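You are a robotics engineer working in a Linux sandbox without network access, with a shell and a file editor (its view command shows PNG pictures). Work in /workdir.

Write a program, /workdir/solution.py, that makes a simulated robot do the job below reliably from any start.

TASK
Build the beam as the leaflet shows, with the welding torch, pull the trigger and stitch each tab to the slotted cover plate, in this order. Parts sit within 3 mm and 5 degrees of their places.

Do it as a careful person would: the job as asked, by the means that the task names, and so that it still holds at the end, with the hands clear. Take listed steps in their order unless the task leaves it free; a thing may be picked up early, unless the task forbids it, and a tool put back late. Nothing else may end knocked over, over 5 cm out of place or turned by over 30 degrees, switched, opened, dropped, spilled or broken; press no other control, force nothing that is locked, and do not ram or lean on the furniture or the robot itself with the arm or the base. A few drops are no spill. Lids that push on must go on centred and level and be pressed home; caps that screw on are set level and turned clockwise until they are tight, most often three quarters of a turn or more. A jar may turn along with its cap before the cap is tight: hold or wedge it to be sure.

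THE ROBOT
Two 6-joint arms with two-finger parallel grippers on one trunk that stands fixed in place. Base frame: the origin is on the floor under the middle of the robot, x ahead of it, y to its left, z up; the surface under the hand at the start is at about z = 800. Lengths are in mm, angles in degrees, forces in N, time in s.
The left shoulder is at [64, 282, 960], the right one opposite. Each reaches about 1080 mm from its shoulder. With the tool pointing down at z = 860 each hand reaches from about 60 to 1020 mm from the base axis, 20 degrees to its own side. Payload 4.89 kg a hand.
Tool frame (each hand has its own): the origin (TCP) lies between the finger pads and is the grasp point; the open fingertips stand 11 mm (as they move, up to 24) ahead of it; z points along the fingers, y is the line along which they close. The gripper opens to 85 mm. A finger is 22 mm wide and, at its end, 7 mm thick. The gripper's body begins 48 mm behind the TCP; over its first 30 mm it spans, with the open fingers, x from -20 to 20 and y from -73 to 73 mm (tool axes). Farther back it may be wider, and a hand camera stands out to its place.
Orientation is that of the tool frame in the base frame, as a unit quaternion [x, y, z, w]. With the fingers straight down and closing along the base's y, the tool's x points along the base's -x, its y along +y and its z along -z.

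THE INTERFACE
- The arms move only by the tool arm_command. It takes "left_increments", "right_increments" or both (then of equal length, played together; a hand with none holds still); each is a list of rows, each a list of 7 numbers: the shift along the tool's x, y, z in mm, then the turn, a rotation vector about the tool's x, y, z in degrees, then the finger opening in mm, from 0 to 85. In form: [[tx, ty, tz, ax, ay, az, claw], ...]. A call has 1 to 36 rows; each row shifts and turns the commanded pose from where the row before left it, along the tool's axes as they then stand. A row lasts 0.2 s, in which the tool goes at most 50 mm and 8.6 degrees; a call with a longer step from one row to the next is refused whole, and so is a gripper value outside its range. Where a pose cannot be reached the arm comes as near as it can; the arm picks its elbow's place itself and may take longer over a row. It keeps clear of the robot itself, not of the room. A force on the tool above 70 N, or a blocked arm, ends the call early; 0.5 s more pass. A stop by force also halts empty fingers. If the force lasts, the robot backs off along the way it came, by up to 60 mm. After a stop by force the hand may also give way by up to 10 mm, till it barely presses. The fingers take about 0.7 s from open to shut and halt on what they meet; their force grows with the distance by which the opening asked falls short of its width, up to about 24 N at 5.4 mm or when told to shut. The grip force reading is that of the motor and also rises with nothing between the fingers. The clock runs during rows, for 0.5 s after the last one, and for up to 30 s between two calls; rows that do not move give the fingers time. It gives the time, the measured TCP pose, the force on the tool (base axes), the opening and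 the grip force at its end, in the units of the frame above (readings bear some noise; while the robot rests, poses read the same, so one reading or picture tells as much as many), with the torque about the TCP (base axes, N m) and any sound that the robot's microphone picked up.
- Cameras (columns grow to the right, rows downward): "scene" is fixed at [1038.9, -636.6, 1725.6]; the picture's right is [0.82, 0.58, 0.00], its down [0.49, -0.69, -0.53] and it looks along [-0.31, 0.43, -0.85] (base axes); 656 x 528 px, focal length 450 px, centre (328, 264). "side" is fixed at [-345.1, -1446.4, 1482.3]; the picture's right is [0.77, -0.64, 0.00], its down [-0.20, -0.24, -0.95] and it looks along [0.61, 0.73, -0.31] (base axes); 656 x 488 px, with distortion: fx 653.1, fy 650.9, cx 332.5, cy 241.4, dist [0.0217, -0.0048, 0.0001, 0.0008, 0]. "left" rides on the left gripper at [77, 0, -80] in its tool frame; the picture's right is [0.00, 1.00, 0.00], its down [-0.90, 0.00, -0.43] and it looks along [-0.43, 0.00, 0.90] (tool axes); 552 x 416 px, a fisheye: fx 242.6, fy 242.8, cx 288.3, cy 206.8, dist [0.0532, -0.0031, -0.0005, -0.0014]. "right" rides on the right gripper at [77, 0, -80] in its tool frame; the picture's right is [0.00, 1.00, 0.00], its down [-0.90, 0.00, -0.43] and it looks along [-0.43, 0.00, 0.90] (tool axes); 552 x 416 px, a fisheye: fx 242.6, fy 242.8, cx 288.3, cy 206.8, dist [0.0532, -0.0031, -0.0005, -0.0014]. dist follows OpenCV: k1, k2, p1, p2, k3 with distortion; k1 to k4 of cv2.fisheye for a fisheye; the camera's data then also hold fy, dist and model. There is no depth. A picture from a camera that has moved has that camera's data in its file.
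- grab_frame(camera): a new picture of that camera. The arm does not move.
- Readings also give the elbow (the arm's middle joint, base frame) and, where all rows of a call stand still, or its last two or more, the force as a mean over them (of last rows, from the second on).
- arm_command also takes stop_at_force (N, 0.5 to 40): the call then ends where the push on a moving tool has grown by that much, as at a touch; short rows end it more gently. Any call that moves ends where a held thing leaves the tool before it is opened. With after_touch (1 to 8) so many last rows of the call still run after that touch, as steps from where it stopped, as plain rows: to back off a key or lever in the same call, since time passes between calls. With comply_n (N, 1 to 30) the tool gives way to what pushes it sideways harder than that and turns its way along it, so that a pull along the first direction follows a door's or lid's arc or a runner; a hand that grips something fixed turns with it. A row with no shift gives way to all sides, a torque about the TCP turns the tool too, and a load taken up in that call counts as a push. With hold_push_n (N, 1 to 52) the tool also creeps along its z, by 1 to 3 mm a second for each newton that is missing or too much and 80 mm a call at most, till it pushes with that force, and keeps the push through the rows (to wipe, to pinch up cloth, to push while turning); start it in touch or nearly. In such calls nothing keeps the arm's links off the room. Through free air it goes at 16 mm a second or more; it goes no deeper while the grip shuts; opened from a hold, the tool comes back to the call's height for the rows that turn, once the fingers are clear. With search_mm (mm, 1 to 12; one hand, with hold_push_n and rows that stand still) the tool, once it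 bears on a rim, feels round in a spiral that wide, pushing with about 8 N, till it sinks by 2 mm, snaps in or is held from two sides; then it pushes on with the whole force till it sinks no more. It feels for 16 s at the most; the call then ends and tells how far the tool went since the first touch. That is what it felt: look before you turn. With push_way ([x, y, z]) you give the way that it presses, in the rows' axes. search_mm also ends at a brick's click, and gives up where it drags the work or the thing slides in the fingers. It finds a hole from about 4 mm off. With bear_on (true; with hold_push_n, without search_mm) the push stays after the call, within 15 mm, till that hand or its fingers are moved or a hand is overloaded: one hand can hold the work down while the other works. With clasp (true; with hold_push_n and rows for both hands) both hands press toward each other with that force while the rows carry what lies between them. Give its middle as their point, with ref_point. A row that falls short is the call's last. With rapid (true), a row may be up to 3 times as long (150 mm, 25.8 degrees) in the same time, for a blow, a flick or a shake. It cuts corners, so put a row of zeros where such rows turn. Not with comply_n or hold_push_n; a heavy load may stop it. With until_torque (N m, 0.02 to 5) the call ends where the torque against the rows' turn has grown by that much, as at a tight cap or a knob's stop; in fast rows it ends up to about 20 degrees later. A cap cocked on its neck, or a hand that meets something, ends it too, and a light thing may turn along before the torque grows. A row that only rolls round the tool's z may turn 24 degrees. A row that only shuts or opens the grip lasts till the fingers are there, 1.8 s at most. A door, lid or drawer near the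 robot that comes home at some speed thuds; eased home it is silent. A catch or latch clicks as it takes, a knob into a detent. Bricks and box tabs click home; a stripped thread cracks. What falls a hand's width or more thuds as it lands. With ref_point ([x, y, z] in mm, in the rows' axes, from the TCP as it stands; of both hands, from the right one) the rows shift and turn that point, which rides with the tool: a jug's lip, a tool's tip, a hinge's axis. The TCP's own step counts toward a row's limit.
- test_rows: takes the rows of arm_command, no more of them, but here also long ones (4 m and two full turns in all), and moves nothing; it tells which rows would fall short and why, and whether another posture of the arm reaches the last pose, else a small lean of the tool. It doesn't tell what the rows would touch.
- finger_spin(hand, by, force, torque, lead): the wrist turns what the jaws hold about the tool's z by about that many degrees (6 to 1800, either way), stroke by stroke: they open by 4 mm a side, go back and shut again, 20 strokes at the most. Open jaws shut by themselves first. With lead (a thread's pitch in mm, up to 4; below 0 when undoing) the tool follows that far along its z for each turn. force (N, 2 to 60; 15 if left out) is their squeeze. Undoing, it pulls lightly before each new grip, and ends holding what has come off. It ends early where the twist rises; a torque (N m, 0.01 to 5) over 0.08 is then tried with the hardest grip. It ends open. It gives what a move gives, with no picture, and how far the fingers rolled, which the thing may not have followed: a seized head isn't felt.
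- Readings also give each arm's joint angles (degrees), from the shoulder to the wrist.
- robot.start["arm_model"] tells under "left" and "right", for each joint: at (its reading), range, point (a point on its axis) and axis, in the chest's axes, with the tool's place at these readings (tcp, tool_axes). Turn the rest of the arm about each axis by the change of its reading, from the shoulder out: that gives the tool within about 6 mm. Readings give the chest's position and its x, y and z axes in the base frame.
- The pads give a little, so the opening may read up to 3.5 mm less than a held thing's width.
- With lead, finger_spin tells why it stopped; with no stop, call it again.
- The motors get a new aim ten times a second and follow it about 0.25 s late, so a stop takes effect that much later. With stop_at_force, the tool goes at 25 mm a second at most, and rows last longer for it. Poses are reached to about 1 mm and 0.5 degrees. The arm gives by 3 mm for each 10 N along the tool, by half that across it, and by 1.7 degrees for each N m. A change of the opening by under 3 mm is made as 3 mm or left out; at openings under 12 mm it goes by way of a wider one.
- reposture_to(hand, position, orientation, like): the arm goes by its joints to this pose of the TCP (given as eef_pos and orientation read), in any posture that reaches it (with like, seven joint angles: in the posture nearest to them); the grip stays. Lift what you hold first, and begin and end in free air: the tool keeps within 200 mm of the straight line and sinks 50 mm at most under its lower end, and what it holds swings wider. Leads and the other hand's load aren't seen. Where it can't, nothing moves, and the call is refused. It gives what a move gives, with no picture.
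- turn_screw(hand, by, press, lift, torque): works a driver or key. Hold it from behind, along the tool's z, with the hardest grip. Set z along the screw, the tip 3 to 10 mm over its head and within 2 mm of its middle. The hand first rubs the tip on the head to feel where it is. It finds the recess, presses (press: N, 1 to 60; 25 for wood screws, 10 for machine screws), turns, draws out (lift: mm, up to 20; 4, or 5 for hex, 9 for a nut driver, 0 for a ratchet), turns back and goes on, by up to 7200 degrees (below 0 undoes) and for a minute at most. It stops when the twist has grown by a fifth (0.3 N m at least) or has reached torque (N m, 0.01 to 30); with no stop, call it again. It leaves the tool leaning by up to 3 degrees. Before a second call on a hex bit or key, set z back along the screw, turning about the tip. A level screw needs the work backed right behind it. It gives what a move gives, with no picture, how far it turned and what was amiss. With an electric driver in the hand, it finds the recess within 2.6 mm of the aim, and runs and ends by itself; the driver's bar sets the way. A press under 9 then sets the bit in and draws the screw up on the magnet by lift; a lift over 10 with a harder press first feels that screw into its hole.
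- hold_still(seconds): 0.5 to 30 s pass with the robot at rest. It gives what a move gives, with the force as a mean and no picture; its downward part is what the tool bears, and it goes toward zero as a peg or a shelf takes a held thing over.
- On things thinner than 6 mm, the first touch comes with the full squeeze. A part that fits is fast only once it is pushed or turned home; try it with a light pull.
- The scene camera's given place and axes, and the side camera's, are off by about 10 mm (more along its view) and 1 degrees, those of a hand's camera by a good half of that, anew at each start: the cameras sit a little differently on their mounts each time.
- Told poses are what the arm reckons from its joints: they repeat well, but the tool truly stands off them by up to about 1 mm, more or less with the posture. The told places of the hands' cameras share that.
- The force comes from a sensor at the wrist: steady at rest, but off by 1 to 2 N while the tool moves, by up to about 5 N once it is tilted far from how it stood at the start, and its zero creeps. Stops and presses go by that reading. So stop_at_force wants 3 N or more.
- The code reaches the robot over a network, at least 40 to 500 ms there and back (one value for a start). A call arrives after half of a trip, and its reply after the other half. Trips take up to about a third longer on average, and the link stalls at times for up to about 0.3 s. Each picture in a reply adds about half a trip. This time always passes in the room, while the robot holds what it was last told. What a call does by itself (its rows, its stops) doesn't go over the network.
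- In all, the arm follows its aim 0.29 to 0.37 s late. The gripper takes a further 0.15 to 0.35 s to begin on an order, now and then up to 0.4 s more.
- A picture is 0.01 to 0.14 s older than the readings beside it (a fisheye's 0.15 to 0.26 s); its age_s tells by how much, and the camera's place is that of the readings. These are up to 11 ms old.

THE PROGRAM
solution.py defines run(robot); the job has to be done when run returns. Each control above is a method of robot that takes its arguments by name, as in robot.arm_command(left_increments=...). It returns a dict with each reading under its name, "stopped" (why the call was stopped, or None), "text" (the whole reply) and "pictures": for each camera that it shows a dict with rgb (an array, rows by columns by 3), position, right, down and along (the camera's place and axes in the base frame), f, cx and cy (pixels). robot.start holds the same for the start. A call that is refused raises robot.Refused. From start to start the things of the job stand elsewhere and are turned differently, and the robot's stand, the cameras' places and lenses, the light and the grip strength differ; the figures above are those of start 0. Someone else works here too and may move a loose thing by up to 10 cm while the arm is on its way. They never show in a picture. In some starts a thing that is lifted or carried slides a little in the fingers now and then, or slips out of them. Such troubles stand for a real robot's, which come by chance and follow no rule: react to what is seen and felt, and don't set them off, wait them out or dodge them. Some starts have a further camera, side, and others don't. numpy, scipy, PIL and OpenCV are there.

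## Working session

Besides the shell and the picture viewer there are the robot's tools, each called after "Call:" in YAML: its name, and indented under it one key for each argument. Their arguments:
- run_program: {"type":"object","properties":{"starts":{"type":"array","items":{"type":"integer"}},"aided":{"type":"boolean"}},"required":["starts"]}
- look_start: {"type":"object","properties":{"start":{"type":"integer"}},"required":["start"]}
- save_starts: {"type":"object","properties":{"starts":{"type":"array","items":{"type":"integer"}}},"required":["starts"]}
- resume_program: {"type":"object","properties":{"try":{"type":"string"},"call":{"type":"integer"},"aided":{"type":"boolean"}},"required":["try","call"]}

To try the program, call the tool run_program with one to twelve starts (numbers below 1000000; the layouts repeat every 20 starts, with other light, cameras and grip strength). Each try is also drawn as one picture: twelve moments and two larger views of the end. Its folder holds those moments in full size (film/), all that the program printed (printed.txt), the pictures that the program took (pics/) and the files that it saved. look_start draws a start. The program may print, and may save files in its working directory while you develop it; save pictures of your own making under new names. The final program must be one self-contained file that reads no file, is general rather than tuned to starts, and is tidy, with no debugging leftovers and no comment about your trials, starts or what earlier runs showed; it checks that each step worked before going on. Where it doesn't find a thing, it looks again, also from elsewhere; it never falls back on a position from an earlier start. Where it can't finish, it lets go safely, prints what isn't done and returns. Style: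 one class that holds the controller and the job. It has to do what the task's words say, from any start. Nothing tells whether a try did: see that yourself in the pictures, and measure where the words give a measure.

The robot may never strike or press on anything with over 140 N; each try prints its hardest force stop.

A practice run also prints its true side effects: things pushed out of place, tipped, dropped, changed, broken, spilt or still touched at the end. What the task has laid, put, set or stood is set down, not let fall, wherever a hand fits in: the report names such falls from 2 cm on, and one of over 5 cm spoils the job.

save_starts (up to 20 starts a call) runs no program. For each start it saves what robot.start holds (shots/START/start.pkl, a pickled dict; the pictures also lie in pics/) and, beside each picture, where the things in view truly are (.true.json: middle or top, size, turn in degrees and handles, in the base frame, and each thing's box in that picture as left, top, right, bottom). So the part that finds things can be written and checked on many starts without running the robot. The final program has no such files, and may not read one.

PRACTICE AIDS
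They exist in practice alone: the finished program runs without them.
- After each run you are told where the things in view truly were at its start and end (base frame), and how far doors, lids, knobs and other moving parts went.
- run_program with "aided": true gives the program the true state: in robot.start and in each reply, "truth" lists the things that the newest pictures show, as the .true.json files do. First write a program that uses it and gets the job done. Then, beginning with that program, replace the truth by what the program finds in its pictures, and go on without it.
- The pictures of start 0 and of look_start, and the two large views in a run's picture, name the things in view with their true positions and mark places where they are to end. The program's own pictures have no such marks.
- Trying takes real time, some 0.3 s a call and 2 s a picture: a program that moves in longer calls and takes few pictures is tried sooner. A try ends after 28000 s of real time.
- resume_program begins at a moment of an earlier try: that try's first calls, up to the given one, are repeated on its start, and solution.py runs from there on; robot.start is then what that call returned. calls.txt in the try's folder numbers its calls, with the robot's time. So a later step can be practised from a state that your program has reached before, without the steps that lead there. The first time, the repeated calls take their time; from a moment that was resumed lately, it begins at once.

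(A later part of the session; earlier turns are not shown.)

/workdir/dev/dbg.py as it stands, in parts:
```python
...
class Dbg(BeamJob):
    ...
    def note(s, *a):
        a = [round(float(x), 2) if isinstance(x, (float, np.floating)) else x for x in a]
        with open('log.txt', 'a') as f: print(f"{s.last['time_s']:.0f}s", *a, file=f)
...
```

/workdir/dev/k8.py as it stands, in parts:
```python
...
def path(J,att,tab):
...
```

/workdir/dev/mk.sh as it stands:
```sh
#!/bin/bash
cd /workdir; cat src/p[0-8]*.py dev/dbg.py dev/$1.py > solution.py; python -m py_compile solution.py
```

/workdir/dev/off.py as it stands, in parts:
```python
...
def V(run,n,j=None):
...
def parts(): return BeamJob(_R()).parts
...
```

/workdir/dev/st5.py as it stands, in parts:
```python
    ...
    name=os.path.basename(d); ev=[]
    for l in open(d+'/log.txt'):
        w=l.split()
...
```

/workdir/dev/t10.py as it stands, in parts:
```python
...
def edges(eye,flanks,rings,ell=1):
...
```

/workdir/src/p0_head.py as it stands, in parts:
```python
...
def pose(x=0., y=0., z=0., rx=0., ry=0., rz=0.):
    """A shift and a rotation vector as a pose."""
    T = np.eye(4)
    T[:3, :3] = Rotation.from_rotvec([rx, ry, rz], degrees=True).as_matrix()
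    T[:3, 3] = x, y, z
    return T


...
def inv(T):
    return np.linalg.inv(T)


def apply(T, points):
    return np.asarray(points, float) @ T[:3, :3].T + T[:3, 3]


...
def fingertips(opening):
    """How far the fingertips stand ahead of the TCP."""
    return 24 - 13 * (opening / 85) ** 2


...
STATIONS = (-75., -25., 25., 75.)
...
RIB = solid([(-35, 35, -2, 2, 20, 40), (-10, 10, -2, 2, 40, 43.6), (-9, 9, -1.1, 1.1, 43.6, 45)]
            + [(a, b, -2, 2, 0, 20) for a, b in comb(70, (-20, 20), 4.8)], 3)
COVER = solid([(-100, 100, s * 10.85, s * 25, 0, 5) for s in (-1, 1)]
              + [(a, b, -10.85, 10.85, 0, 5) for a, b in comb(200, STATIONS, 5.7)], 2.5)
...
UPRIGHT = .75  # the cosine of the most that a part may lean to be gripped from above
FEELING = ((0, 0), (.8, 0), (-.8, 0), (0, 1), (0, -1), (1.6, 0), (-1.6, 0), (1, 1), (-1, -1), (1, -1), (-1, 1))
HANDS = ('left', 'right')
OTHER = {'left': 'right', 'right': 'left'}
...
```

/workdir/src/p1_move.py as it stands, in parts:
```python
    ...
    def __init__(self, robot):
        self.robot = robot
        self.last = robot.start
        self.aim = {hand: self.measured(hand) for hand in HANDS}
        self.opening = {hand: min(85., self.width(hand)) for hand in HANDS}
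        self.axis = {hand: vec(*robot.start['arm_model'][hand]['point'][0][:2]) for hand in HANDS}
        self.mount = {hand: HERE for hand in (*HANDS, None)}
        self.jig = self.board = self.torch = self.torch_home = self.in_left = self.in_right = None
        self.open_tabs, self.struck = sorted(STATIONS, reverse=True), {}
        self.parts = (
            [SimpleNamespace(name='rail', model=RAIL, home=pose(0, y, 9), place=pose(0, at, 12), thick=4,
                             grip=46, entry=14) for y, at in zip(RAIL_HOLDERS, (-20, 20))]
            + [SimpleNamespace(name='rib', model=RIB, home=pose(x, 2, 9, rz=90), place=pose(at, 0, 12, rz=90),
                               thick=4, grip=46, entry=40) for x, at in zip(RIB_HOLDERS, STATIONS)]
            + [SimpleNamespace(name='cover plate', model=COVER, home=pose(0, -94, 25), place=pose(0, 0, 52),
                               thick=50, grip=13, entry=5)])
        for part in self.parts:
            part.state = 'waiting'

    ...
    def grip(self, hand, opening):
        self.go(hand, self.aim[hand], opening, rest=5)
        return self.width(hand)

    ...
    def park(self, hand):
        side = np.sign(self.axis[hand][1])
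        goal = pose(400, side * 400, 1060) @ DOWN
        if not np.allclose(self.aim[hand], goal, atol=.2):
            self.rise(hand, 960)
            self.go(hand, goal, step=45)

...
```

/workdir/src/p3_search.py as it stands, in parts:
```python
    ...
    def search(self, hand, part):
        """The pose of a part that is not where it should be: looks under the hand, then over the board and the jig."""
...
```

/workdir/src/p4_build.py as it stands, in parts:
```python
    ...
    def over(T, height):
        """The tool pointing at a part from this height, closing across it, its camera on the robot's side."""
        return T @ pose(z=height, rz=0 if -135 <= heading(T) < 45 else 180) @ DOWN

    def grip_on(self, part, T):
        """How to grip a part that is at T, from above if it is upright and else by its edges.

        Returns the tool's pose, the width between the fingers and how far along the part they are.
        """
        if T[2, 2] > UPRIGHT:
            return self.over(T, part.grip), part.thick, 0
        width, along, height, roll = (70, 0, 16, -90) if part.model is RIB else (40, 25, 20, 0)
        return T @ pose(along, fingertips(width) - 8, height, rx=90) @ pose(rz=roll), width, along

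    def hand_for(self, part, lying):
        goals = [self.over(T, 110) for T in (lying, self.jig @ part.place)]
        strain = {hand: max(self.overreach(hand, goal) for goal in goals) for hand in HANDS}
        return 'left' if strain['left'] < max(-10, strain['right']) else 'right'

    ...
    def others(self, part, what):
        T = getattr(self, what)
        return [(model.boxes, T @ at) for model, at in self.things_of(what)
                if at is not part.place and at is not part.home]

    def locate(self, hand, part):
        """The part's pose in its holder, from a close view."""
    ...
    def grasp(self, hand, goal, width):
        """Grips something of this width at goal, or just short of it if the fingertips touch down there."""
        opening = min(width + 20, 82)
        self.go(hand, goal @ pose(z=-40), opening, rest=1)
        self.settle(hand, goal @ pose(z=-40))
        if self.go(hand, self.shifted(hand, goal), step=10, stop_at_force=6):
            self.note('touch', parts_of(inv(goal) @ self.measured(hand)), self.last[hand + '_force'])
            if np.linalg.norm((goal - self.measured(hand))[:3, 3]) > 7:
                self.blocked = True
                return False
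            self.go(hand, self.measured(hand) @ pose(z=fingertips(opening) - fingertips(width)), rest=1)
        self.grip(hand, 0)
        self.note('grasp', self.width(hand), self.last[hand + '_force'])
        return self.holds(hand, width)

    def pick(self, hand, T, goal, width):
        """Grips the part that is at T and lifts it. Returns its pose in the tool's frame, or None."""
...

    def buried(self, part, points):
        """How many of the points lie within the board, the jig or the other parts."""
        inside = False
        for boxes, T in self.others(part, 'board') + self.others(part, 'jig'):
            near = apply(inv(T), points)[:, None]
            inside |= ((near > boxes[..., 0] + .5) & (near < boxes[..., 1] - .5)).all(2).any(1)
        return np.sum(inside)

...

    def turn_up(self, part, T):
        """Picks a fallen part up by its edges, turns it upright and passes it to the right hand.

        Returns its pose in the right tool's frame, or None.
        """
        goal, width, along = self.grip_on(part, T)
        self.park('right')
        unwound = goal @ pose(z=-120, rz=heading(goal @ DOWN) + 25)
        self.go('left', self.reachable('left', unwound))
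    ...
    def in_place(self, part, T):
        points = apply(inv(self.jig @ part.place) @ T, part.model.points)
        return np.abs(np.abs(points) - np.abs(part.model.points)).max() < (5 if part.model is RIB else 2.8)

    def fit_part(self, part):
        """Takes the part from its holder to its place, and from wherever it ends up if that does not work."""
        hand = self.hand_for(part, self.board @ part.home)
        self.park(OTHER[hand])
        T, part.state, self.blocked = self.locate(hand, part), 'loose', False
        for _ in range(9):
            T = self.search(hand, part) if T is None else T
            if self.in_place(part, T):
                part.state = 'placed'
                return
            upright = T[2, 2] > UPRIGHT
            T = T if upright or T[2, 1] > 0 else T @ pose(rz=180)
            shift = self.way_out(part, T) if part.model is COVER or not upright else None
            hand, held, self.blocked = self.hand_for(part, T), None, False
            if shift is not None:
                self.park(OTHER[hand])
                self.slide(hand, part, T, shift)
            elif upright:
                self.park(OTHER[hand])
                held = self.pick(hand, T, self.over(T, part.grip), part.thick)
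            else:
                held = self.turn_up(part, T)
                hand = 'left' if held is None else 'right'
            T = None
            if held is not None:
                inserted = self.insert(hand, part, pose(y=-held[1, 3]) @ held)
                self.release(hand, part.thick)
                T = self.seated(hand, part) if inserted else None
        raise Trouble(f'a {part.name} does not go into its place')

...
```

Call:
resume_program:
  try: "068_start40"
  call: 545

```text
start 40: the program ran to its end; ended at 1850 s after 215 calls; force stops 0; side effects: none; picture: runs/078_start40/film.png
truly, at the start (base frame, mm): long notched rail middle [665.0, 197.0, 829.0], turned 0.0 degrees; long notched rail middle [665.0, 157.0, 829.0], turned 0.0 degrees; short cross rib middle [584.0, 87.0, 831.0], turned -90.0 degrees; short cross rib middle [638.0, 87.0, 831.0], turned -90.0 degrees; short cross rib middle [692.0, 87.0, 831.0], turned -90.0 degrees; short cross rib middle [746.0, 87.0, 831.0], turned -90.0 degrees; slotted cover plate middle [665.0, -9.0, 827.0], turned 0.0 degrees; welding torch middle [795.0, -341.0, 814.0], turned -144.0 degrees; welding magnet middle [605.0, 276.0, 808.0], turned 10.0 degrees; beam parts board middle [665.0, 85.0, 812.0], turned -90.0 degrees; gas test button middle [782.0, 462.0, 985.0], slid to -0.0 (shut 0.0, open 4.0); magnetic earth clamp middle [595.0, 415.0, 831.0], turned -90.0 degrees; steel test coupon middle [600.0, -385.0, 803.0], turned -86.0 degrees; current dial middle [780.0, 515.0, 1068.0], turned to 100.0 degrees (shut 0.0, open 200.0); steel test coupon middle [682.0, -393.0, 803.0], turned -94.0 degrees; beam jig middle [635.0, -185.0, 813.0], turned -90.0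 degrees
truly, at the end (base frame, mm): long notched rail middle [615.0, -186.0, 832.0], turned -90.0 degrees; long notched rail middle [655.0, -186.0, 832.0], turned -90.0 degrees; short cross rib middle [635.0, -261.0, 834.0], turned 0.0 degrees; short cross rib middle [635.0, -211.0, 834.0], turned 0.0 degrees; short cross rib middle [635.0, -161.0, 834.0], turned 0.0 degrees; short cross rib middle [635.0, -111.0, 834.0], turned 0.0 degrees; slotted cover plate middle [663.0, -37.0, 822.0], turned -16.0 degrees; welding torch middle [795.0, -341.0, 814.0], turned -144.0 degrees; beam parts board middle [666.0, 86.0, 812.0], turned -90.0 degrees; beam jig middle [635.0, -186.0, 813.0], turned -90.0 degrees; gas nozzle middle [770.0, -167.0, 813.0], turned -144.0 degrees; leaflet middle [908.0, 62.0, 933.0], turned -91.0 degrees; steel test coupon middle [600.0, -385.0, 803.0], turned -86.0 degrees; welding magnet middle [605.0, 276.0, 808.0], turned 10.0 degrees; steel test coupon middle [682.0, -393.0, 803.0], turned -94.0 degrees; wire brush middle [595.0, -650.0, 820.0], turned 93.0 degrees
truly, parts that move: gas test button slides from 0 (shut) to 4 (open) mm: -0 at the start, -0 to -0 on the way, -0 at the end; current dial turns from 0 (shut) to 200 (open) degrees: 100 at the start, 100 to 100 on the way, 100 at the end
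/workdir/runs/068_start40/end.pkl
a cover plate does not go into its place
```

```bash
cd /workdir/runs/078_start40; grep -v ' pic ' log.txt | grep -E '^[0-9]+s' | cut -c1-150; python - <<'E'
import cv2,glob,numpy as np
fs=sorted(glob.glob('pics/*left.png'))
ims=[cv2.imread(f) for f in fs[-4:]]
cv2.imwrite('/workdir/pics/a.png',np.vstack([np.hstack([cv2.resize(i[60:360,90:490],(640,480),interpolation=cv2.INTER_CUBIC) for i in ims[k:k+2]]) for k in (0,2)]))
E
```

```text
1222s search [665.3 -49.6] 0.88 [660.97 -44.01 818.42   8.48  -8.38 170.59]
1262s   closer [660.95 -43.99 818.38   8.5   -8.37 170.59] 0.89
1276s press [-0.16 -0.93 -3.74  0.11 -0.01  0.09] [-0.5, -0.6, 1.6] [-0.01 18.    0.  ]
1282s slid [ 2.09 15.01 -4.64  0.45 -0.15  0.09] [0.6, -6.1, 8.2] _finger_force: 0.1
1287s SYNC left [-0.01 -1.17 -3.5   0.47 -0.08  0.33] [ 0.1  -1.25 -3.6   0.47 -0.08  0.33]
1293s search [661.6 -27.4] 0.88 [661.06 -43.83 818.33   8.47  -8.23 170.62]
1332s   closer [661.05 -43.75 818.52   8.48  -8.44 170.59] 0.88
1348s press [-0.24  0.56 -3.7  -0.44  0.26 -0.25] [-0.5, -0.4, 2.4] [-0.01 18.    0.  ]
1353s slid [ 1.8  16.44 -4.4  -0.11  0.12 -0.25] [-0.1, -4.1, 8.5] _finger_force: 0.2
1359s SYNC left [ 0.36 -1.56 -3.63  0.13 -0.1  -0.24] [ 0.36 -1.56 -3.53  0.13 -0.1  -0.24]
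1364s search [661.5 -26.1] 0.86 [660.25 -40.77 818.89   8.62  -8.2  167.7 ]
1404s   closer [660.31 -40.75 818.83   8.66  -8.08 167.68] 0.86
1419s press [-0.75 -0.86 -3.6  -0.13 -0.1   0.04] [-0.4, -0.2, 1.8] [-0. 15.  0.]
1425s slid [ 2.16 12.74 -4.4   0.22 -0.14 -0.07] [-1.6, -3.8, 9.1] _finger_force: 0.1
1430s SYNC left [ 0.34 -1.22 -3.49  0.33  0.14 -0.01] [ 0.35 -1.32 -3.59  0.33  0.14 -0.01]
1436s search [660.8 -26.8] 0.86 [660.22 -40.23 818.9    8.65  -7.99 167.35]
1476s   closer [660.18 -40.13 819.     8.69  -8.08 167.31] 0.87
1490s press [-0.47  0.6  -3.53 -0.09  0.24 -0.09] [-1.0, -0.2, 2.6] [ 7.5  12.99  0.  ]
1495s slid [-4.66 13.56 -3.23  0.14  0.22  0.03] [-1.2, -3.0, 9.0] _finger_force: 0.0
1500s SYNC left [ 0.43 -0.64 -3.37  0.34  0.14 -0.24] [ 0.43 -0.64 -3.37  0.34  0.14 -0.24]
1506s search [667.8 -26.9] 0.85 [661.36 -36.84 819.35   8.68  -8.21 163.78]
1546s   closer [661.38 -36.71 819.35   8.75  -8.03 163.77] 0.86
1560s press [-0.6   0.05 -3.68  0.08  0.57  0.06] [-0.9, -0.1, 1.8] [15.  0.  0.]
1566s slid [-14.11   4.12  -1.98   0.08   0.57   0.06] [-1.1, -0.4, 6.4] 0
1572s SYNC left [-0.24  0.04 -2.44 -0.02  0.22 -0.13] [-0.24  0.04 -2.54 -0.02  0.22 -0.13]
1577s search [675.9 -36.2] 0.87 [661.58 -36.93 819.2    8.72  -8.25 163.78]
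1617s   closer [661.53 -36.78 819.33   8.79  -8.3  163.75] 0.87
1631s press [ 0.81  0.46 -3.79 -0.47 -0.05 -0.04] [0.2, -0.7, 1.8] [15.  0.  0.]
1636s slid [-13.51   3.83  -1.99  -0.57   0.08  -0.04] [-1.1, -0.8, 7.4] 0
1642s SYNC left [ 0.37 -0.61 -1.87 -0.23  0.09 -0.13] [ 0.47 -0.59 -1.87 -0.23  0.09 -0.13]
1648s search [675.6 -36.3] 0.87 [661.68 -36.9  819.18   8.79  -8.37 163.77]
1687s   closer [661.67 -36.77 819.4    8.82  -8.48 163.75] 0.86
1702s press [-0.03  0.28 -3.83 -0.03 -0.23 -0.02] [-0.3, -0.3, 2.1] [15.  0.  0.]
1707s slid [-14.48   4.3   -1.93   0.02   0.11  -0.14] [-4.0, -0.4, 8.7] 0
1713s SYNC left [-0.54  0.33 -2.63  0.01 -0.11 -0.13] [-0.44  0.34 -2.73  0.01 -0.11 -0.24]
1719s search [676.8 -36.5] 0.88 [661.81 -36.86 818.86   8.75  -8.08 163.87]
1758s   closer [661.83 -36.78 819.09   8.76  -8.16 163.85] 0.87
1772s press [-1.08 -0.36 -3.84 -0.2   0.26 -0.3 ] [0.2, -0.1, 1.9] [15.  0.  0.]
1778s slid [-14.82   3.96  -2.14  -0.29   0.39  -0.3 ] [-3.7, 1.1, 8.7] 0
1784s SYNC left [-0.05 -0.41 -2.46 -0.14  0.22 -0.01] [-0.05 -0.41 -2.46 -0.14  0.22 -0.01]
1789s search [677.8 -36.8] 0.88 [662.05 -36.95 819.12   8.69  -8.56 163.83]
1829s   closer [662.07 -36.86 819.09   8.72  -8.33 163.87] 0.86
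1843s press [-0.05 -0.15 -3.83 -0.08  0.24  0.19] [0.2, -0.5, 1.7] [15.  0.  0.]
1849s slid [-13.76   3.54  -2.33  -0.08   0.24   0.19] [-0.7, -1.2, 7.4] 0
```

View /workdir/pics/a.png

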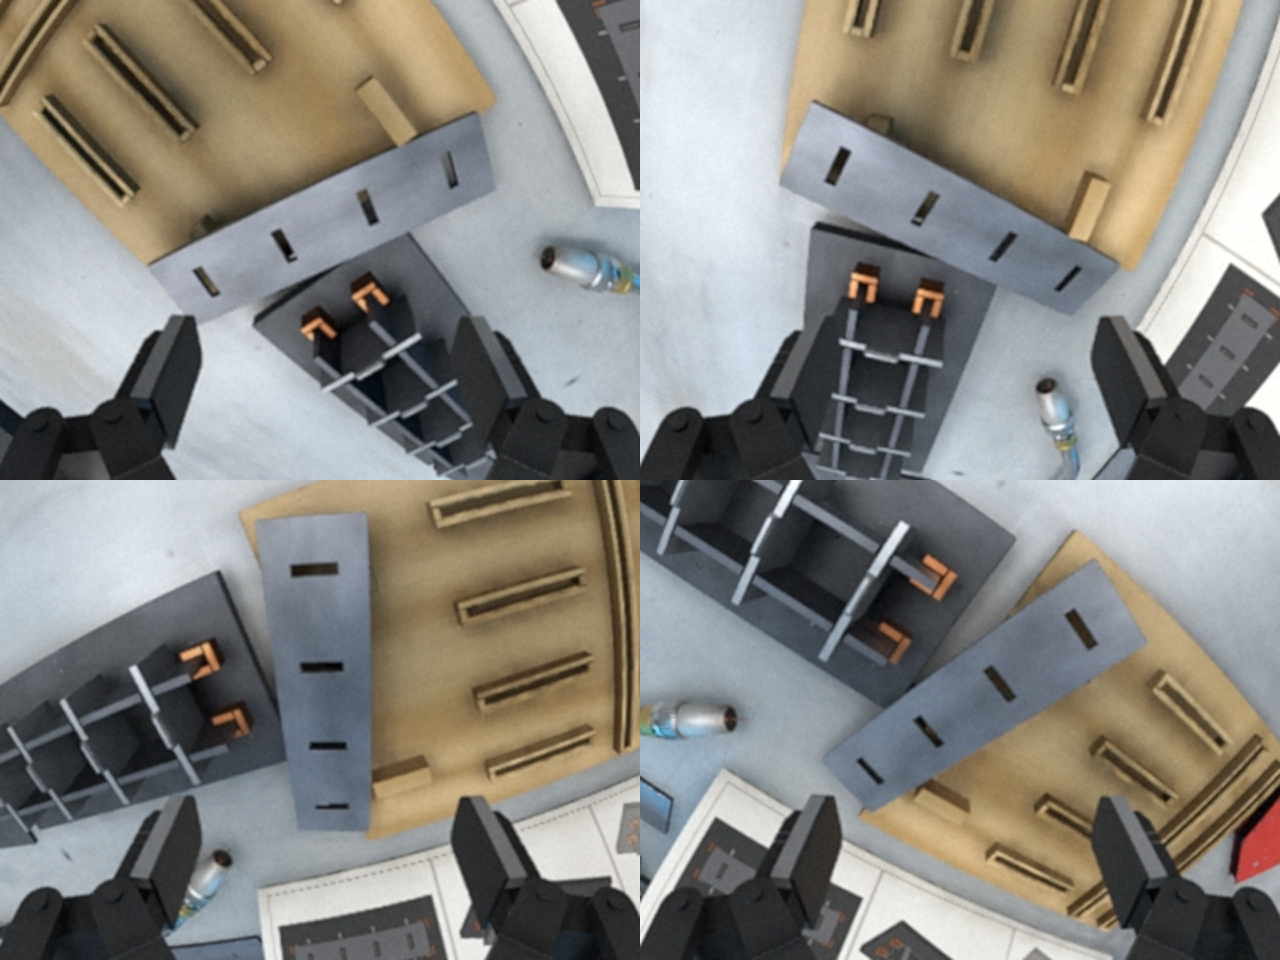

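```bash
cd /workdir; python - <<'E'
import re
p='src/p4_build.py'; s=open(p).read()
a=s.index('    def grip_on(self'); b=s.index('    def hand_for(')
s=s[:a]+'''    def crowding(self, part, goal, width):
        """How much of the fingers, opened round this width at goal, would lie within the things near the part."""
        half, tip = min(width + 20, 82) / 2, fingertips(width) - 9
        fingers = apply(goal, [(x, side * (half + y), tip - back) for x in np.linspace(-11, 11, 8) for side in (-1, 1)
                               for back in range(0, 40, 3) for y in np.linspace(0, 7.5 + back / 4, 4)])
        inside = False
        for boxes, T in self.others(part, 'board') + self.others(part, 'jig'):
            near = apply(inv(T), fingers)[:, None]
            inside |= ((near > boxes[..., 0] + .5) & (near < boxes[..., 1] - .5)).all(2).any(1)
        return np.sum(inside)

    def grip_on(self, part, T):
        """The grip with the most room, or the next one each time the fingers were blocked, on a part that is at T.

        An upright part is taken from above and a fallen one by its edges. Returns the tool's pose, the width between
        the fingers and how far along the part they are.
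        """
        if T[2, 2] > UPRIGHT:
            grips = [(self.over(T @ pose(along), part.grip), part.thick, along)
                     for along in ((0, 50, -50) if part.model is COVER else (0,))]
        else:
            grips = [(T @ pose(along, fingertips(width) - 8, height, rx=90) @ pose(rz=roll), width, along)
                     for width, along, height, roll in (BY_ENDS + BY_SIDES if part.model is RIB else BY_SIDES)]
        self.note('crowding', [self.crowding(part, *grip[:2]) for grip in grips], self.blocked)
        return sorted(grips, key=lambda grip: self.crowding(part, *grip[:2]))[self.blocked % len(grips)]

'''+s[b:]
a=s.index('    def buried(self'); b=s.index('    def turn_up(')
s=s[:a]+s[b:]
s=s.replace("self.blocked = True","self.blocked += 1")
old=s[s.index("        T, part.state, self.blocked = "):s.index("            T = None\n            if held is not None")]
new='''        T, part.state, self.blocked = self.locate(hand, part), 'loose', 0
        for _ in range(7):
            T = self.search(hand, part) if T is None else T
            if self.in_place(part, T):
                part.state = 'placed'
                return
            if T[2, 2] > UPRIGHT:
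                hand = self.hand_for(part, T)
                self.park(OTHER[hand])
                held = self.pick(hand, T, *self.grip_on(part, T)[:2])
            else:
                held = self.turn_up(part, T if T[2, 1] > 0 else T @ pose(rz=180))
                hand = 'left' if held is None else 'right'
'''
s=s.replace(old,new)
s=s.replace("""            if held is not None:
                inserted =""","""            if held is not None:
                self.blocked = 0
                inserted =""")
open(p,'w').write(s)
p='src/p0_head.py'; s=open(p).read()
s=s.replace("FEELING = (","BY_ENDS = [(70, 0, 16, -90)]  # grips on a fallen part: width, place along it, place up it, the tool's roll\nBY_SIDES = [(40, 25, 20, 0), (40, -25, 20, 0)]\nFEELING = (")
open(p,'w').write(s)
p='src/p1_move.py'; s=open(p).read()
s=s.replace("        self.open_tabs, self.struck = sorted(STATIONS, reverse=True), {}\n","        self.open_tabs, self.struck, self.blocked = sorted(STATIONS, reverse=True), {}, 0\n")
open(p,'w').write(s)
E
diff src_bak_071/p4_build.py src/p4_build.py | tail -60; grep -n "blocked" src/*.py
cat > dev/wo.py <<'E'
from off import *
import os
for d in sorted(glob.glob('/workdir/runs/06[689]*')+glob.glob('/workdir/runs/07[145]*')):
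    name=os.path.basename(d); n=None
    if not os.path.exists(d+'/log.txt'): continue
    L=open(d+'/log.txt').read().split('\n'); seen=set()
    for i,l in enumerate(L):
        w=l.split()
        if len(w)>2 and w[1]=='pic': n=int(w[2])
        if len(w)>2 and (w[1]=='closer' or (w[1]=='locate' and 'cover' in l)):
            j,v=V(name,n); j.blocked=0; out=[]; j.note=lambda *a: out.append(a[1])
            part=next((p for p in j.parts if p.state=='loose'),j.parts[-1])
            T=pose(*map(float,l[l.index('[')+1:l.index(']')].split())) if w[1]=='closer' else j.board@part.home
            if w[1]=='closer' and float(w[-1])<.7: continue
            up=T[2,2]>UPRIGHT
            if up and part.model is not COVER: continue
            T=T if up or T[2,1]>0 else T@pose(rz=180)
            g=j.grip_on(part,T)
            nxt=next((' '.join(x.split()[1:6]) for x in L[i+1:i+6] if ' touch ' in x or ' grasp ' in x),'')
            key=(part.name,tuple((T[:3,3]/5).round()))
            if key in seen or (w[1]=='locate' and out[0][0]==0): continue
            seen.add(key)
            print(name[:3],name[9:],part.name[:5],T[:3,3].round(),round(T[2,2],2),'->',[int(o) for o in out[0]],g[1:],'|',nxt[:50])
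E
dev/mk.sh cont; cd dev; head -20 off.py; python wo.py
```

```text
8a9,34
>     def crowding(self, part, goal, width):
>         """How much of the fingers, opened round this width at goal, would lie within the things near the part."""
>         half, tip = min(width + 20, 82) / 2, fingertips(width) - 9
>         fingers = apply(goal, [(x, side * (half + y), tip - back) for x in np.linspace(-11, 11, 8) for side in (-1, 1)
>                                for back in range(0, 40, 3) for y in np.linspace(0, 7.5 + back / 4, 4)])
>         inside = False
>         for boxes, T in self.others(part, 'board') + self.others(part, 'jig'):
>             near = apply(inv(T), fingers)[:, None]
>             inside |= ((near > boxes[..., 0] + .5) & (near < boxes[..., 1] - .5)).all(2).any(1)
>         return np.sum(inside)
> 
>     def grip_on(self, part, T):
>         """The grip with the most room, or the next one each time the fingers were blocked, on a part that is at T.
> 
>         An upright part is taken from above and a fallen one by its edges. Returns the tool's pose, the width between
>         the fingers and how far along the part they are.
>         """
>         if T[2, 2] > UPRIGHT:
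>             grips = [(self.over(T @ pose(along), part.grip), part.thick, along)
>                      for along in ((0, 50, -50) if part.model is COVER else (0,))]
>         else:
>             grips = [(T @ pose(along, fingertips(width) - 8, height, rx=90) @ pose(rz=roll), width, along)
>                      for width, along, height, roll in (BY_ENDS + BY_SIDES if part.model is RIB else BY_SIDES)]
>         self.note('crowding', [self.crowding(part, *grip[:2]) for grip in grips], self.blocked)
>         return sorted(grips, key=lambda grip: self.crowding(part, *grip[:2]))[self.blocked % len(grips)]
> 
47a74
>                 self.blocked += 1
75,77c102
<         T = T if T[2, 1] > 0 else T @ pose(rz=180)
<         width, along, height, roll = (70, 0, 16, -90) if part.model is RIB else (40, 25, 20, 0)
<         goal = T @ pose(along, fingertips(width) - 8, height, rx=90) @ pose(rz=roll)
---
>         goal, width, along = self.grip_on(part, T)
181c206,207
<         T = self.best_of([view], thing, place, [(x, 0, z, 0, 0, 0) for x in (-2, 0, 2) for z in range(0, 43)], 1, screens)
---
>         changes = [(x, 0, z, 0, 0, 0) for x in (-2, 0, 2) for z in range(43)]
>         T = self.best_of([view], thing, place, changes, 1, screens)
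194c220
<         T, part.state = self.locate(hand, part), 'loose'
---
>         T, part.state, self.blocked = self.locate(hand, part), 'loose', 0
200c226
<             if T[2, 2] > .75:
---
>             if T[2, 2] > UPRIGHT:
203c229
<                 held = self.pick(hand, T, self.over(T, part.grip), part.thick)
---
>                 held = self.pick(hand, T, *self.grip_on(part, T)[:2])
205c231
<                 held = self.turn_up(part, T)
---
>                 held = self.turn_up(part, T if T[2, 1] > 0 else T @ pose(rz=180))
208a235
>                 self.blocked = 0
src/p1_move.py:11:        self.open_tabs, self.struck, self.blocked = sorted(STATIONS, reverse=True), {}, 0
src/p4_build.py:21:        """The grip with the most room, or the next one each time the fingers were blocked, on a part that is at T.
src/p4_build.py:32:        self.note('crowding', [self.crowding(part, *grip[:2]) for grip in grips], self.blocked)
src/p4_build.py:33:        return sorted(grips, key=lambda grip: self.crowding(part, *grip[:2]))[self.blocked % len(grips)]
src/p4_build.py:74:                self.blocked += 1
src/p4_build.py:220:        T, part.state, self.blocked = self.locate(hand, part), 'loose', 0
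src/p4_build.py:235:                self.blocked = 0
import sys, glob, pickle, itertools, time
sys.path.insert(0,'/workdir/dev')
from PIL import Image
from vis import grid, load
_src=''.join(open(f).read() for f in sorted(glob.glob('/workdir/src/p*.py')))
exec(_src)
np.set_printoptions(suppress=True,precision=2,linewidth=200)
class Off(BeamJob):
    def __init__(s):
        s.mount={h:np.eye(4) for h in HANDS}; s.mount[None]=np.eye(4)
    def measured(s,h):
        T=np.eye(4); T[:3,:3]=Rotation.from_quat(s.last[h+'_orientation']).as_matrix(); T[:3,3]=s.last[h+'_eef_pos']; return T
    def width(s,h): return s.last[h+'_grip_width']
    def old(s,run,name,hand):
        d=load(run,name); s.last=d['last']; v=s.view_of(d['pic'],hand); v.raw=d['pic']['rgb']; v.truth=d['reply'].get('truth'); return v
    def draw(s,v,things,T,scale=2,screens=(),crop=None,gam=.75,im=None,col=None):
        if im is None: im=cv2.resize((255*np.clip(v.rgb*.85,0,1)**gam).astype(np.uint8),None,fx=scale,fy=scale,interpolation=cv2.INTER_CUBIC)
        p,w=s.outline(v,things,T,screens)
        if len(p):
            q,n=s.across(v,p,w,T); o,g=s.nearest_edges(v,q,n,2)
066 34 rib [-13.  -2.  13.] -0.02 -> [0, 0, 0] (70, 0) | grasp 70.0 [-3.2, 6.8, 13.8]
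068 40 cover [661. -44. 819.] 0.99 -> [40, 2, 0] (50, -50) | touch [ -0.12 0.12 -40.18
068 42 rib [616.  95. 822.] -0.02 -> [0, 0, 0] (70, 0) | grasp 69.9 [-12.1, -0.7, 17.1]
068 42 cover [604.  35. 825.] 1.0 -> [0, 0, 0] (50, 0) | grasp 49.8 [-1.4, 0.9, -0.2]
068 44 rail [711. 316. 822.] -0.0 -> [0, 0] (40, 25) | touch [ 0.34 -0.14 -2.31
068 44 cover [696.  34. 857.] 0.98 -> [0, 0, 0] (50, 0) | grasp 50.0 [0.7, 0.8, -0.1]
075 83 rib [542. 105. 812.] 0.26 -> [48, 93, 0] (40, -25) | touch [ -0.96 0.36 -20.64
075 83 rib [542. 105. 813.] 0.25 -> [45, 90, 0] (40, -25) | touch [ -0.62 0.53 -20.17
```

```bash
cd /workdir; python - <<'E'
p='src/p4_build.py'; s=open(p).read()
s=s.replace("held = self.turn_up(part, T if T[2, 1] > 0 else T @ pose(rz=180))","held = self.turn_up(part, T)")
s=s.replace("        goal, width, along = self.grip_on(part, T)\n        self.park('right')","        T = T if T[2, 1] > 0 else T @ pose(rz=180)\n        goal, width, along = self.grip_on(part, T)\n        self.park('right')")
open(p,'w').write(s)
E
dev/mk.sh cont
```

```text
(no output)
```

Call:
resume_program:
  try: "075_start83"
  call: 288

```text
start 83: the program ran to its end; ended at 1321 s after 234 calls; force stops 0; side effects: none; picture: runs/079_start83/film.png
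truly, at the start (base frame, mm): long notched rail middle [615.0, 247.0, 829.0], turned 0.0 degrees; long notched rail middle [615.0, 207.0, 829.0], turned 0.0 degrees; short cross rib middle [534.0, 137.0, 831.0], turned -90.0 degrees; short cross rib middle [588.0, 137.0, 831.0], turned -90.0 degrees; short cross rib middle [642.0, 137.0, 831.0], turned -90.0 degrees; short cross rib middle [696.0, 137.0, 831.0], turned -90.0 degrees; slotted cover plate middle [615.0, 41.0, 827.0], turned 0.0 degrees; welding torch middle [745.0, -291.0, 814.0], turned -144.0 degrees; trigger mode dial middle [730.0, 445.0, 1068.0], turned to 0.0 degrees (shut 0.0, open 70.0); steel test coupon middle [693.0, -368.0, 803.0], turned -99.0 degrees; steel test coupon middle [550.0, -335.0, 803.0], turned -86.0 degrees; torch trigger middle [761.0, -368.0, 815.0], slid to -0.0 (shut 0.0, open 4.0); welding magnet middle [555.0, 326.0, 808.0], turned 10.0 degrees; beam jig middle [585.0, -135.0, 813.0], turned -90.0 degrees; beam parts board middle [615.0, 135.0, 812.0], turned -90.0 degrees; gas nozzle middle [720.0, -117.0, 813.0], turned -144.0 degrees
truly, at the end (base frame, mm): long notched rail middle [565.0, -136.0, 832.0], turned -90.0 degrees; long notched rail middle [605.0, -137.0, 832.0], turned -90.0 degrees; short cross rib middle [564.0, 106.0, 817.0], turned -89.0 degrees; short cross rib middle [591.0, 137.0, 831.0], turned -90.0 degrees; short cross rib middle [642.0, 137.0, 831.0], turned -90.0 degrees; short cross rib middle [696.0, 137.0, 831.0], turned -90.0 degrees; slotted cover plate middle [615.0, 41.0, 827.0], turned 0.0 degrees; welding torch middle [745.0, -291.0, 814.0], turned -144.0 degrees; beam parts board middle [615.0, 135.0, 812.0], turned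 -90.0 degrees; beam jig middle [585.0, -137.0, 813.0], turned -90.0 degrees; welding magnet middle [555.0, 326.0, 808.0], turned 10.0 degrees; gas nozzle middle [720.0, -117.0, 813.0], turned -144.0 degrees; steel test coupon middle [550.0, -335.0, 803.0], turned -86.0 degrees; leaflet middle [865.0, 110.0, 933.0], turned -90.0 degrees; wire brush middle [545.0, -600.0, 820.0], turned 93.0 degrees; pliers middle [632.0, -562.0, 808.0], turned -82.0 degrees
truly, parts that move: trigger mode dial turns from 0 (shut) to 70 (open) degrees: 0 at the start, 0 to 0 on the way, 0 at the end; torch trigger slides from 0 (shut) to 4 (open) mm: -0 at the start, -0 to -0 on the way, -0 at the end; gas test button slides from 0 (shut) to 4 (open) mm: -0 at the start, -0 to -0 on the way, -0 at the end; current dial turns from 0 (shut) to 200 (open) degrees: 100 at the start, 100 to 100 on the way, 100 at the end; welder power switch turns from 0 (shut) to 90 (open) degrees: 90 at the start, 90 to 90 on the way, 90 at the end
/workdir/runs/075_start83/end.pkl
a rib does not go into its place
```

Call:
resume_program:
  try: "068_start40"
  call: 545

```text
start 40: the program ran to its end; ended at 1668 s after 162 calls; force stops 0; side effects: none; picture: runs/080_start40/film.png
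truly, at the start (base frame, mm): long notched rail middle [665.0, 197.0, 829.0], turned 0.0 degrees; long notched rail middle [665.0, 157.0, 829.0], turned 0.0 degrees; short cross rib middle [584.0, 87.0, 831.0], turned -90.0 degrees; short cross rib middle [638.0, 87.0, 831.0], turned -90.0 degrees; short cross rib middle [692.0, 87.0, 831.0], turned -90.0 degrees; short cross rib middle [746.0, 87.0, 831.0], turned -90.0 degrees; slotted cover plate middle [665.0, -9.0, 827.0], turned 0.0 degrees; welding torch middle [795.0, -341.0, 814.0], turned -144.0 degrees; welding magnet middle [605.0, 276.0, 808.0], turned 10.0 degrees; beam parts board middle [665.0, 85.0, 812.0], turned -90.0 degrees; gas test button middle [782.0, 462.0, 985.0], slid to -0.0 (shut 0.0, open 4.0); magnetic earth clamp middle [595.0, 415.0, 831.0], turned -90.0 degrees; steel test coupon middle [600.0, -385.0, 803.0], turned -86.0 degrees; current dial middle [780.0, 515.0, 1068.0], turned to 100.0 degrees (shut 0.0, open 200.0); steel test coupon middle [682.0, -393.0, 803.0], turned -94.0 degrees; beam jig middle [635.0, -185.0, 813.0], turned -90.0 degrees
truly, at the end (base frame, mm): long notched rail middle [615.0, -186.0, 832.0], turned -90.0 degrees; long notched rail middle [655.0, -186.0, 832.0], turned -90.0 degrees; short cross rib middle [635.0, -261.0, 834.0], turned 0.0 degrees; short cross rib middle [635.0, -211.0, 834.0], turned 0.0 degrees; short cross rib middle [635.0, -161.0, 834.0], turned 0.0 degrees; short cross rib middle [634.0, -111.0, 834.0], turned 0.0 degrees; slotted cover plate middle [662.0, -44.0, 821.0], turned -9.0 degrees; welding torch middle [795.0, -341.0, 814.0], turned -144.0 degrees; gas nozzle middle [770.0, -167.0, 813.0], turned -144.0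 degrees; beam parts board middle [665.0, 85.0, 812.0], turned -90.0 degrees; beam jig middle [635.0, -186.0, 813.0], turned -90.0 degrees; leaflet middle [908.0, 62.0, 933.0], turned -91.0 degrees; steel test coupon middle [600.0, -385.0, 803.0], turned -86.0 degrees; flat steel plate middle [908.0, -329.0, 803.0], turned -88.0 degrees; steel test coupon middle [682.0, -393.0, 803.0], turned -94.0 degrees; welding magnet middle [605.0, 276.0, 808.0], turned 10.0 degrees
truly, parts that move: gas test button slides from 0 (shut) to 4 (open) mm: -0 at the start, -0 to -0 on the way, -0 at the end; current dial turns from 0 (shut) to 200 (open) degrees: 100 at the start, 100 to 100 on the way, 100 at the end
/workdir/runs/068_start40/end.pkl
a cover plate does not go into its place
```

```bash
cd /workdir/runs; for d in 079_start83 080_start40; do grep -v ' pic ' $d/log.txt | grep -E '^[0-9]+s' | grep -v -E 'search|SYNC' | cut -c1-170; done
```

```text
661s   closer [475.9  312.84 867.14  25.93  57.58 155.5 ] 0.12
705s   closer [467.87 310.43 876.01 -18.02  21.18   7.85] 0.1
748s   closer [471.81 300.01 868.25  44.52  72.59 153.4 ] 0.12
791s   closer [529.72 277.19 859.97  16.78  61.95 155.56] 0.38
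840s   closer [542.17 105.04 812.59  58.24  58.91  75.11] 0.89
840s crowding [np.int64(46), np.int64(85), np.int64(0)] 0
857s touch [-0.14  0.47 -5.06  0.26 -0.21  0.01] [1.2, 0.3, 3.4]
861s grasp 0.0 [1.3, 0.6, 8.5]
916s   closer [542.36 104.92 812.37  57.43  58.15  75.81] 0.91
916s crowding [np.int64(46), np.int64(96), np.int64(0)] 0
932s touch [ 0.17  0.33 -5.5   0.3  -0.46  0.03] [1.5, -0.8, 4.2]
936s grasp 0.0 [-2.2, 0.0, 8.1]
991s   closer [542.64 105.11 812.6   57.86  58.64  75.75] 0.92
991s crowding [np.int64(44), np.int64(92), np.int64(0)] 0
1008s touch [-0.12 -0.1  -5.36  0.37 -0.19 -0.2 ] [1.4, -0.4, 4.3]
1012s grasp 0.0 [-4.2, 1.8, 10.6]
1067s   closer [540.29 105.6  812.51  58.27  58.57  75.38] 0.89
1067s crowding [np.int64(44), np.int64(93), np.int64(0)] 0
1084s touch [-0.29  0.65 -5.06  0.42  0.29 -0.29] [1.5, 0.0, 3.9]
1088s grasp 0.0 [2.6, 1.3, 9.3]
1143s   closer [541.05 105.56 812.37  58.32  58.68  75.38] 0.9
1143s crowding [np.int64(44), np.int64(85), np.int64(0)] 0
1160s touch [ 0.13 -0.2  -5.86 -0.17 -0.22 -0.13] [0.7, -0.3, 3.4]
1163s grasp 0.0 [-1.6, 1.3, 8.5]
1219s   closer [541.38 105.59 812.68  58.35  58.95  75.59] 0.91
1219s crowding [np.int64(43), np.int64(90), np.int64(0)] 0
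1236s touch [-0.26  0.06 -5.33  0.17  0.35 -0.18] [0.9, -0.2, 2.9]
1240s grasp 0.0 [0.8, -0.1, 9.6]
1296s   closer [540.24 105.85 812.63  58.78  58.85  74.52] 0.9
1296s crowding [np.int64(42), np.int64(93), np.int64(0)] 0
1313s touch [ 0.2   0.18 -5.11 -0.23  0.06  0.23] [0.4, -0.1, 2.3]
1316s grasp 0.0 [1.0, -0.1, 4.6]
1262s   closer [660.91 -44.1  818.36   8.48  -8.29 170.62] 0.88
1262s crowding [np.int64(43), np.int64(2), np.int64(0)] 0
1275s touch [  0.11   0.19 -12.65  -0.34  -0.26   0.18] [-0.4, -1.6, 3.1]
1327s   closer [660.93 -44.13 818.58   8.54  -8.56 170.61] 0.88
1327s crowding [np.int64(43), np.int64(2), np.int64(0)] 1
1340s touch [  0.49  -0.08 -29.86   0.33  -0.11  -0.12] [-0.3, -0.5, 2.4]
1391s   closer [660.98 -44.17 818.49   8.41  -8.39 170.62] 0.88
1391s crowding [np.int64(43), np.int64(2), np.int64(0)] 2
1403s touch [  0.35  -0.36 -39.61   0.34  -0.13  -0.35] [-0.2, -0.2, 3.1]
1455s   closer [661.04 -44.02 818.93   8.61  -8.78 170.57] 0.87
1455s crowding [np.int64(41), np.int64(2), np.int64(0)] 3
1468s touch [ -0.24  -0.23 -12.38  -0.09  -0.01  -0.04] [-0.2, -1.3, 2.9]
1520s   closer [660.99 -44.13 818.51   8.5   -8.49 170.64] 0.87
1520s crowding [np.int64(43), np.int64(2), np.int64(0)] 4
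1532s touch [  0.51   0.32 -30.02   0.3    0.03  -0.1 ] [0.1, -0.2, 2.1]
1584s   closer [660.97 -44.07 818.62   8.41  -8.61 170.65] 0.87
1584s crowding [np.int64(43), np.int64(2), np.int64(0)] 5
1596s touch [  0.13  -0.31 -39.51   0.3    0.34  -0.41] [0.4, 0.1, 3.0]
1649s   closer [661.1  -44.23 818.75   8.49  -8.67 170.64] 0.88
1649s crowding [np.int64(43), np.int64(2), np.int64(0)] 6
1664s touch [  0.05   0.12 -12.1   -0.16   0.08  -0.09] [0.2, -1.4, 3.0]
```

```bash
cd /workdir; python - <<'E'
p='src/p4_build.py'; s=open(p).read()
old=s[s.index("        if T[2, 2] > UPRIGHT:\n            grips"):s.index("        self.note('crowding'")]
new='''        if T[2, 2] > UPRIGHT:
            grips = [(self.over(T @ pose(along), part.grip), part.thick, along)
                     for along in ((0, 41, -41) if part.model is COVER else (0,))]
        else:
            lean, low = np.degrees(np.arctan2(T[2, 2], T[2, 1])), 0 if T[2, 2] > 0 else 40
            level = T @ pose(z=low, rx=np.clip(lean, -15, 15)) @ pose(z=-low)
            grips = [(T @ pose(0, fingertips(70) - 8, 16, rx=90) @ pose(rz=-90), 70, 0)] if part.model is RIB else []
            grips += [(level @ pose(along, fingertips(40) - 8, 20, rx=90), 40, along) for along in (25, -25)]
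'''
s=s.replace(old,new)
open(p,'w').write(s)
p='src/p0_head.py'; s=open(p).read()
s=''.join(l for l in s.splitlines(True) if not l.startswith('BY_'))
open(p,'w').write(s)
E
cd dev; python - <<'E'
from off import *
T=pose(542.36,104.92,812.37,57.43,58.15,75.81)
for T in (T, T@pose(z=40,ry=180)@pose(rx=0)):
    T = T if T[2,1]>0 else T@pose(rz=180)
    lean, low = np.degrees(np.arctan2(T[2, 2], T[2, 1])), 0 if T[2, 2] > 0 else 40
    level = T @ pose(z=low, rx=np.clip(lean, -15, 15)) @ pose(z=-low)
    print(lean, T[2], level[2])
E
cd ..; dev/mk.sh cont
```

```text
15.408570266404757 [ -0.01   0.96   0.27 812.37] [ -0.01   1.     0.01 812.37]
-15.408570266404757 [  0.01   0.96  -0.27 823.  ] [  0.01   1.    -0.01 812.66]
```

Call:
resume_program:
  try: "075_start83"
  call: 288

```text
start 83: the program ran to its end; ended at 1053 s after 163 calls; force stops 0; side effects: none; picture: runs/081_start83/film.png
truly, at the start (base frame, mm): long notched rail middle [615.0, 247.0, 829.0], turned 0.0 degrees; long notched rail middle [615.0, 207.0, 829.0], turned 0.0 degrees; short cross rib middle [534.0, 137.0, 831.0], turned -90.0 degrees; short cross rib middle [588.0, 137.0, 831.0], turned -90.0 degrees; short cross rib middle [642.0, 137.0, 831.0], turned -90.0 degrees; short cross rib middle [696.0, 137.0, 831.0], turned -90.0 degrees; slotted cover plate middle [615.0, 41.0, 827.0], turned 0.0 degrees; welding torch middle [745.0, -291.0, 814.0], turned -144.0 degrees; trigger mode dial middle [730.0, 445.0, 1068.0], turned to 0.0 degrees (shut 0.0, open 70.0); steel test coupon middle [693.0, -368.0, 803.0], turned -99.0 degrees; steel test coupon middle [550.0, -335.0, 803.0], turned -86.0 degrees; torch trigger middle [761.0, -368.0, 815.0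], slid to -0.0 (shut 0.0, open 4.0); welding magnet middle [555.0, 326.0, 808.0], turned 10.0 degrees; beam jig middle [585.0, -135.0, 813.0], turned -90.0 degrees; beam parts board middle [615.0, 135.0, 812.0], turned -90.0 degrees; gas nozzle middle [720.0, -117.0, 813.0], turned -144.0 degrees
truly, at the end (base frame, mm): long notched rail middle [565.0, -137.0, 832.0], turned -90.0 degrees; long notched rail middle [605.0, -137.0, 832.0], turned -90.0 degrees; short cross rib middle [585.0, -211.0, 835.0], turned 0.0 degrees; short cross rib middle [585.0, -162.0, 834.0], turned 0.0 degrees; short cross rib middle [642.0, 137.0, 831.0], turned -90.0 degrees; short cross rib middle [696.0, 137.0, 831.0], turned -90.0 degrees; slotted cover plate middle [615.0, 41.0, 827.0], turned 0.0 degrees; welding torch middle [745.0, -291.0, 814.0], turned -144.0 degrees; beam jig middle [585.0, -137.0, 813.0], turned -90.0 degrees; steel test coupon middle [550.0, -335.0, 803.0], turned -86.0 degrees; gas nozzle middle [720.0, -117.0, 813.0], turned -144.0 degrees; steel test coupon middle [693.0, -368.0, 803.0], turned -99.0 degrees; torch trigger middle [761.0, -368.0, 815.0], slid to -0.0 (shut 0.0, open 4.0); wire brush middle [545.0, -600.0, 820.0], turned 93.0 degrees; flat steel plate middle [870.0, -317.0, 803.0], turned -101.0 degrees; beam parts board middle [615.0, 135.0, 812.0], turned -90.0 degrees
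truly, parts that move: trigger mode dial turns from 0 (shut) to 70 (open) degrees: 0 at the start, 0 to 0 on the way, 0 at the end; torch trigger slides from 0 (shut) to 4 (open) mm: -0 at the start, -0 to -0 on the way, -0 at the end; gas test button slides from 0 (shut) to 4 (open) mm: -0 at the start, -0 to -0 on the way, -0 at the end; current dial turns from 0 (shut) to 200 (open) degrees: 100 at the start, 100 to 100 on the way, 100 at the end; welder power switch turns from 0 (shut) to 90 (open) degrees: 90 at the start, 90 to 90 on the way, 90 at the end
/workdir/runs/075_start83/end.pkl
built
```

Call:
resume_program:
  try: "068_start40"
  call: 545

```text
start 40: the program ran to its end; ended at 1665 s after 162 calls; force stops 0; side effects: none; picture: runs/082_start40/film.png
truly, at the start (base frame, mm): long notched rail middle [665.0, 197.0, 829.0], turned 0.0 degrees; long notched rail middle [665.0, 157.0, 829.0], turned 0.0 degrees; short cross rib middle [584.0, 87.0, 831.0], turned -90.0 degrees; short cross rib middle [638.0, 87.0, 831.0], turned -90.0 degrees; short cross rib middle [692.0, 87.0, 831.0], turned -90.0 degrees; short cross rib middle [746.0, 87.0, 831.0], turned -90.0 degrees; slotted cover plate middle [665.0, -9.0, 827.0], turned 0.0 degrees; welding torch middle [795.0, -341.0, 814.0], turned -144.0 degrees; welding magnet middle [605.0, 276.0, 808.0], turned 10.0 degrees; beam parts board middle [665.0, 85.0, 812.0], turned -90.0 degrees; gas test button middle [782.0, 462.0, 985.0], slid to -0.0 (shut 0.0, open 4.0); magnetic earth clamp middle [595.0, 415.0, 831.0], turned -90.0 degrees; steel test coupon middle [600.0, -385.0, 803.0], turned -86.0 degrees; current dial middle [780.0, 515.0, 1068.0],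 turned to 100.0 degrees (shut 0.0, open 200.0); steel test coupon middle [682.0, -393.0, 803.0], turned -94.0 degrees; beam jig middle [635.0, -185.0, 813.0], turned -90.0 degrees
truly, at the end (base frame, mm): long notched rail middle [615.0, -186.0, 832.0], turned -90.0 degrees; long notched rail middle [655.0, -186.0, 832.0], turned -90.0 degrees; short cross rib middle [635.0, -261.0, 834.0], turned 0.0 degrees; short cross rib middle [635.0, -211.0, 834.0], turned 0.0 degrees; short cross rib middle [635.0, -161.0, 834.0], turned 0.0 degrees; short cross rib middle [634.0, -111.0, 834.0], turned 0.0 degrees; slotted cover plate middle [662.0, -44.0, 821.0], turned -9.0 degrees; welding torch middle [795.0, -341.0, 814.0], turned -144.0 degrees; gas nozzle middle [770.0, -167.0, 813.0], turned -144.0 degrees; beam parts board middle [665.0, 85.0, 812.0], turned -90.0 degrees; beam jig middle [635.0, -186.0, 813.0], turned -90.0 degrees; leaflet middle [908.0, 62.0, 933.0], turned -91.0 degrees; steel test coupon middle [600.0, -385.0, 803.0], turned -86.0 degrees; steel test coupon middle [682.0, -393.0, 803.0], turned -94.0 degrees; welding magnet middle [605.0, 276.0, 808.0], turned 10.0 degrees; flat steel plate middle [908.0, -329.0, 803.0], turned -88.0 degrees
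truly, parts that move: gas test button slides from 0 (shut) to 4 (open) mm: -0 at the start, -0 to -0 on the way, -0 at the end; current dial turns from 0 (shut) to 200 (open) degrees: 100 at the start, 100 to 100 on the way, 100 at the end
/workdir/runs/068_start40/end.pkl
a cover plate does not go into its place
```

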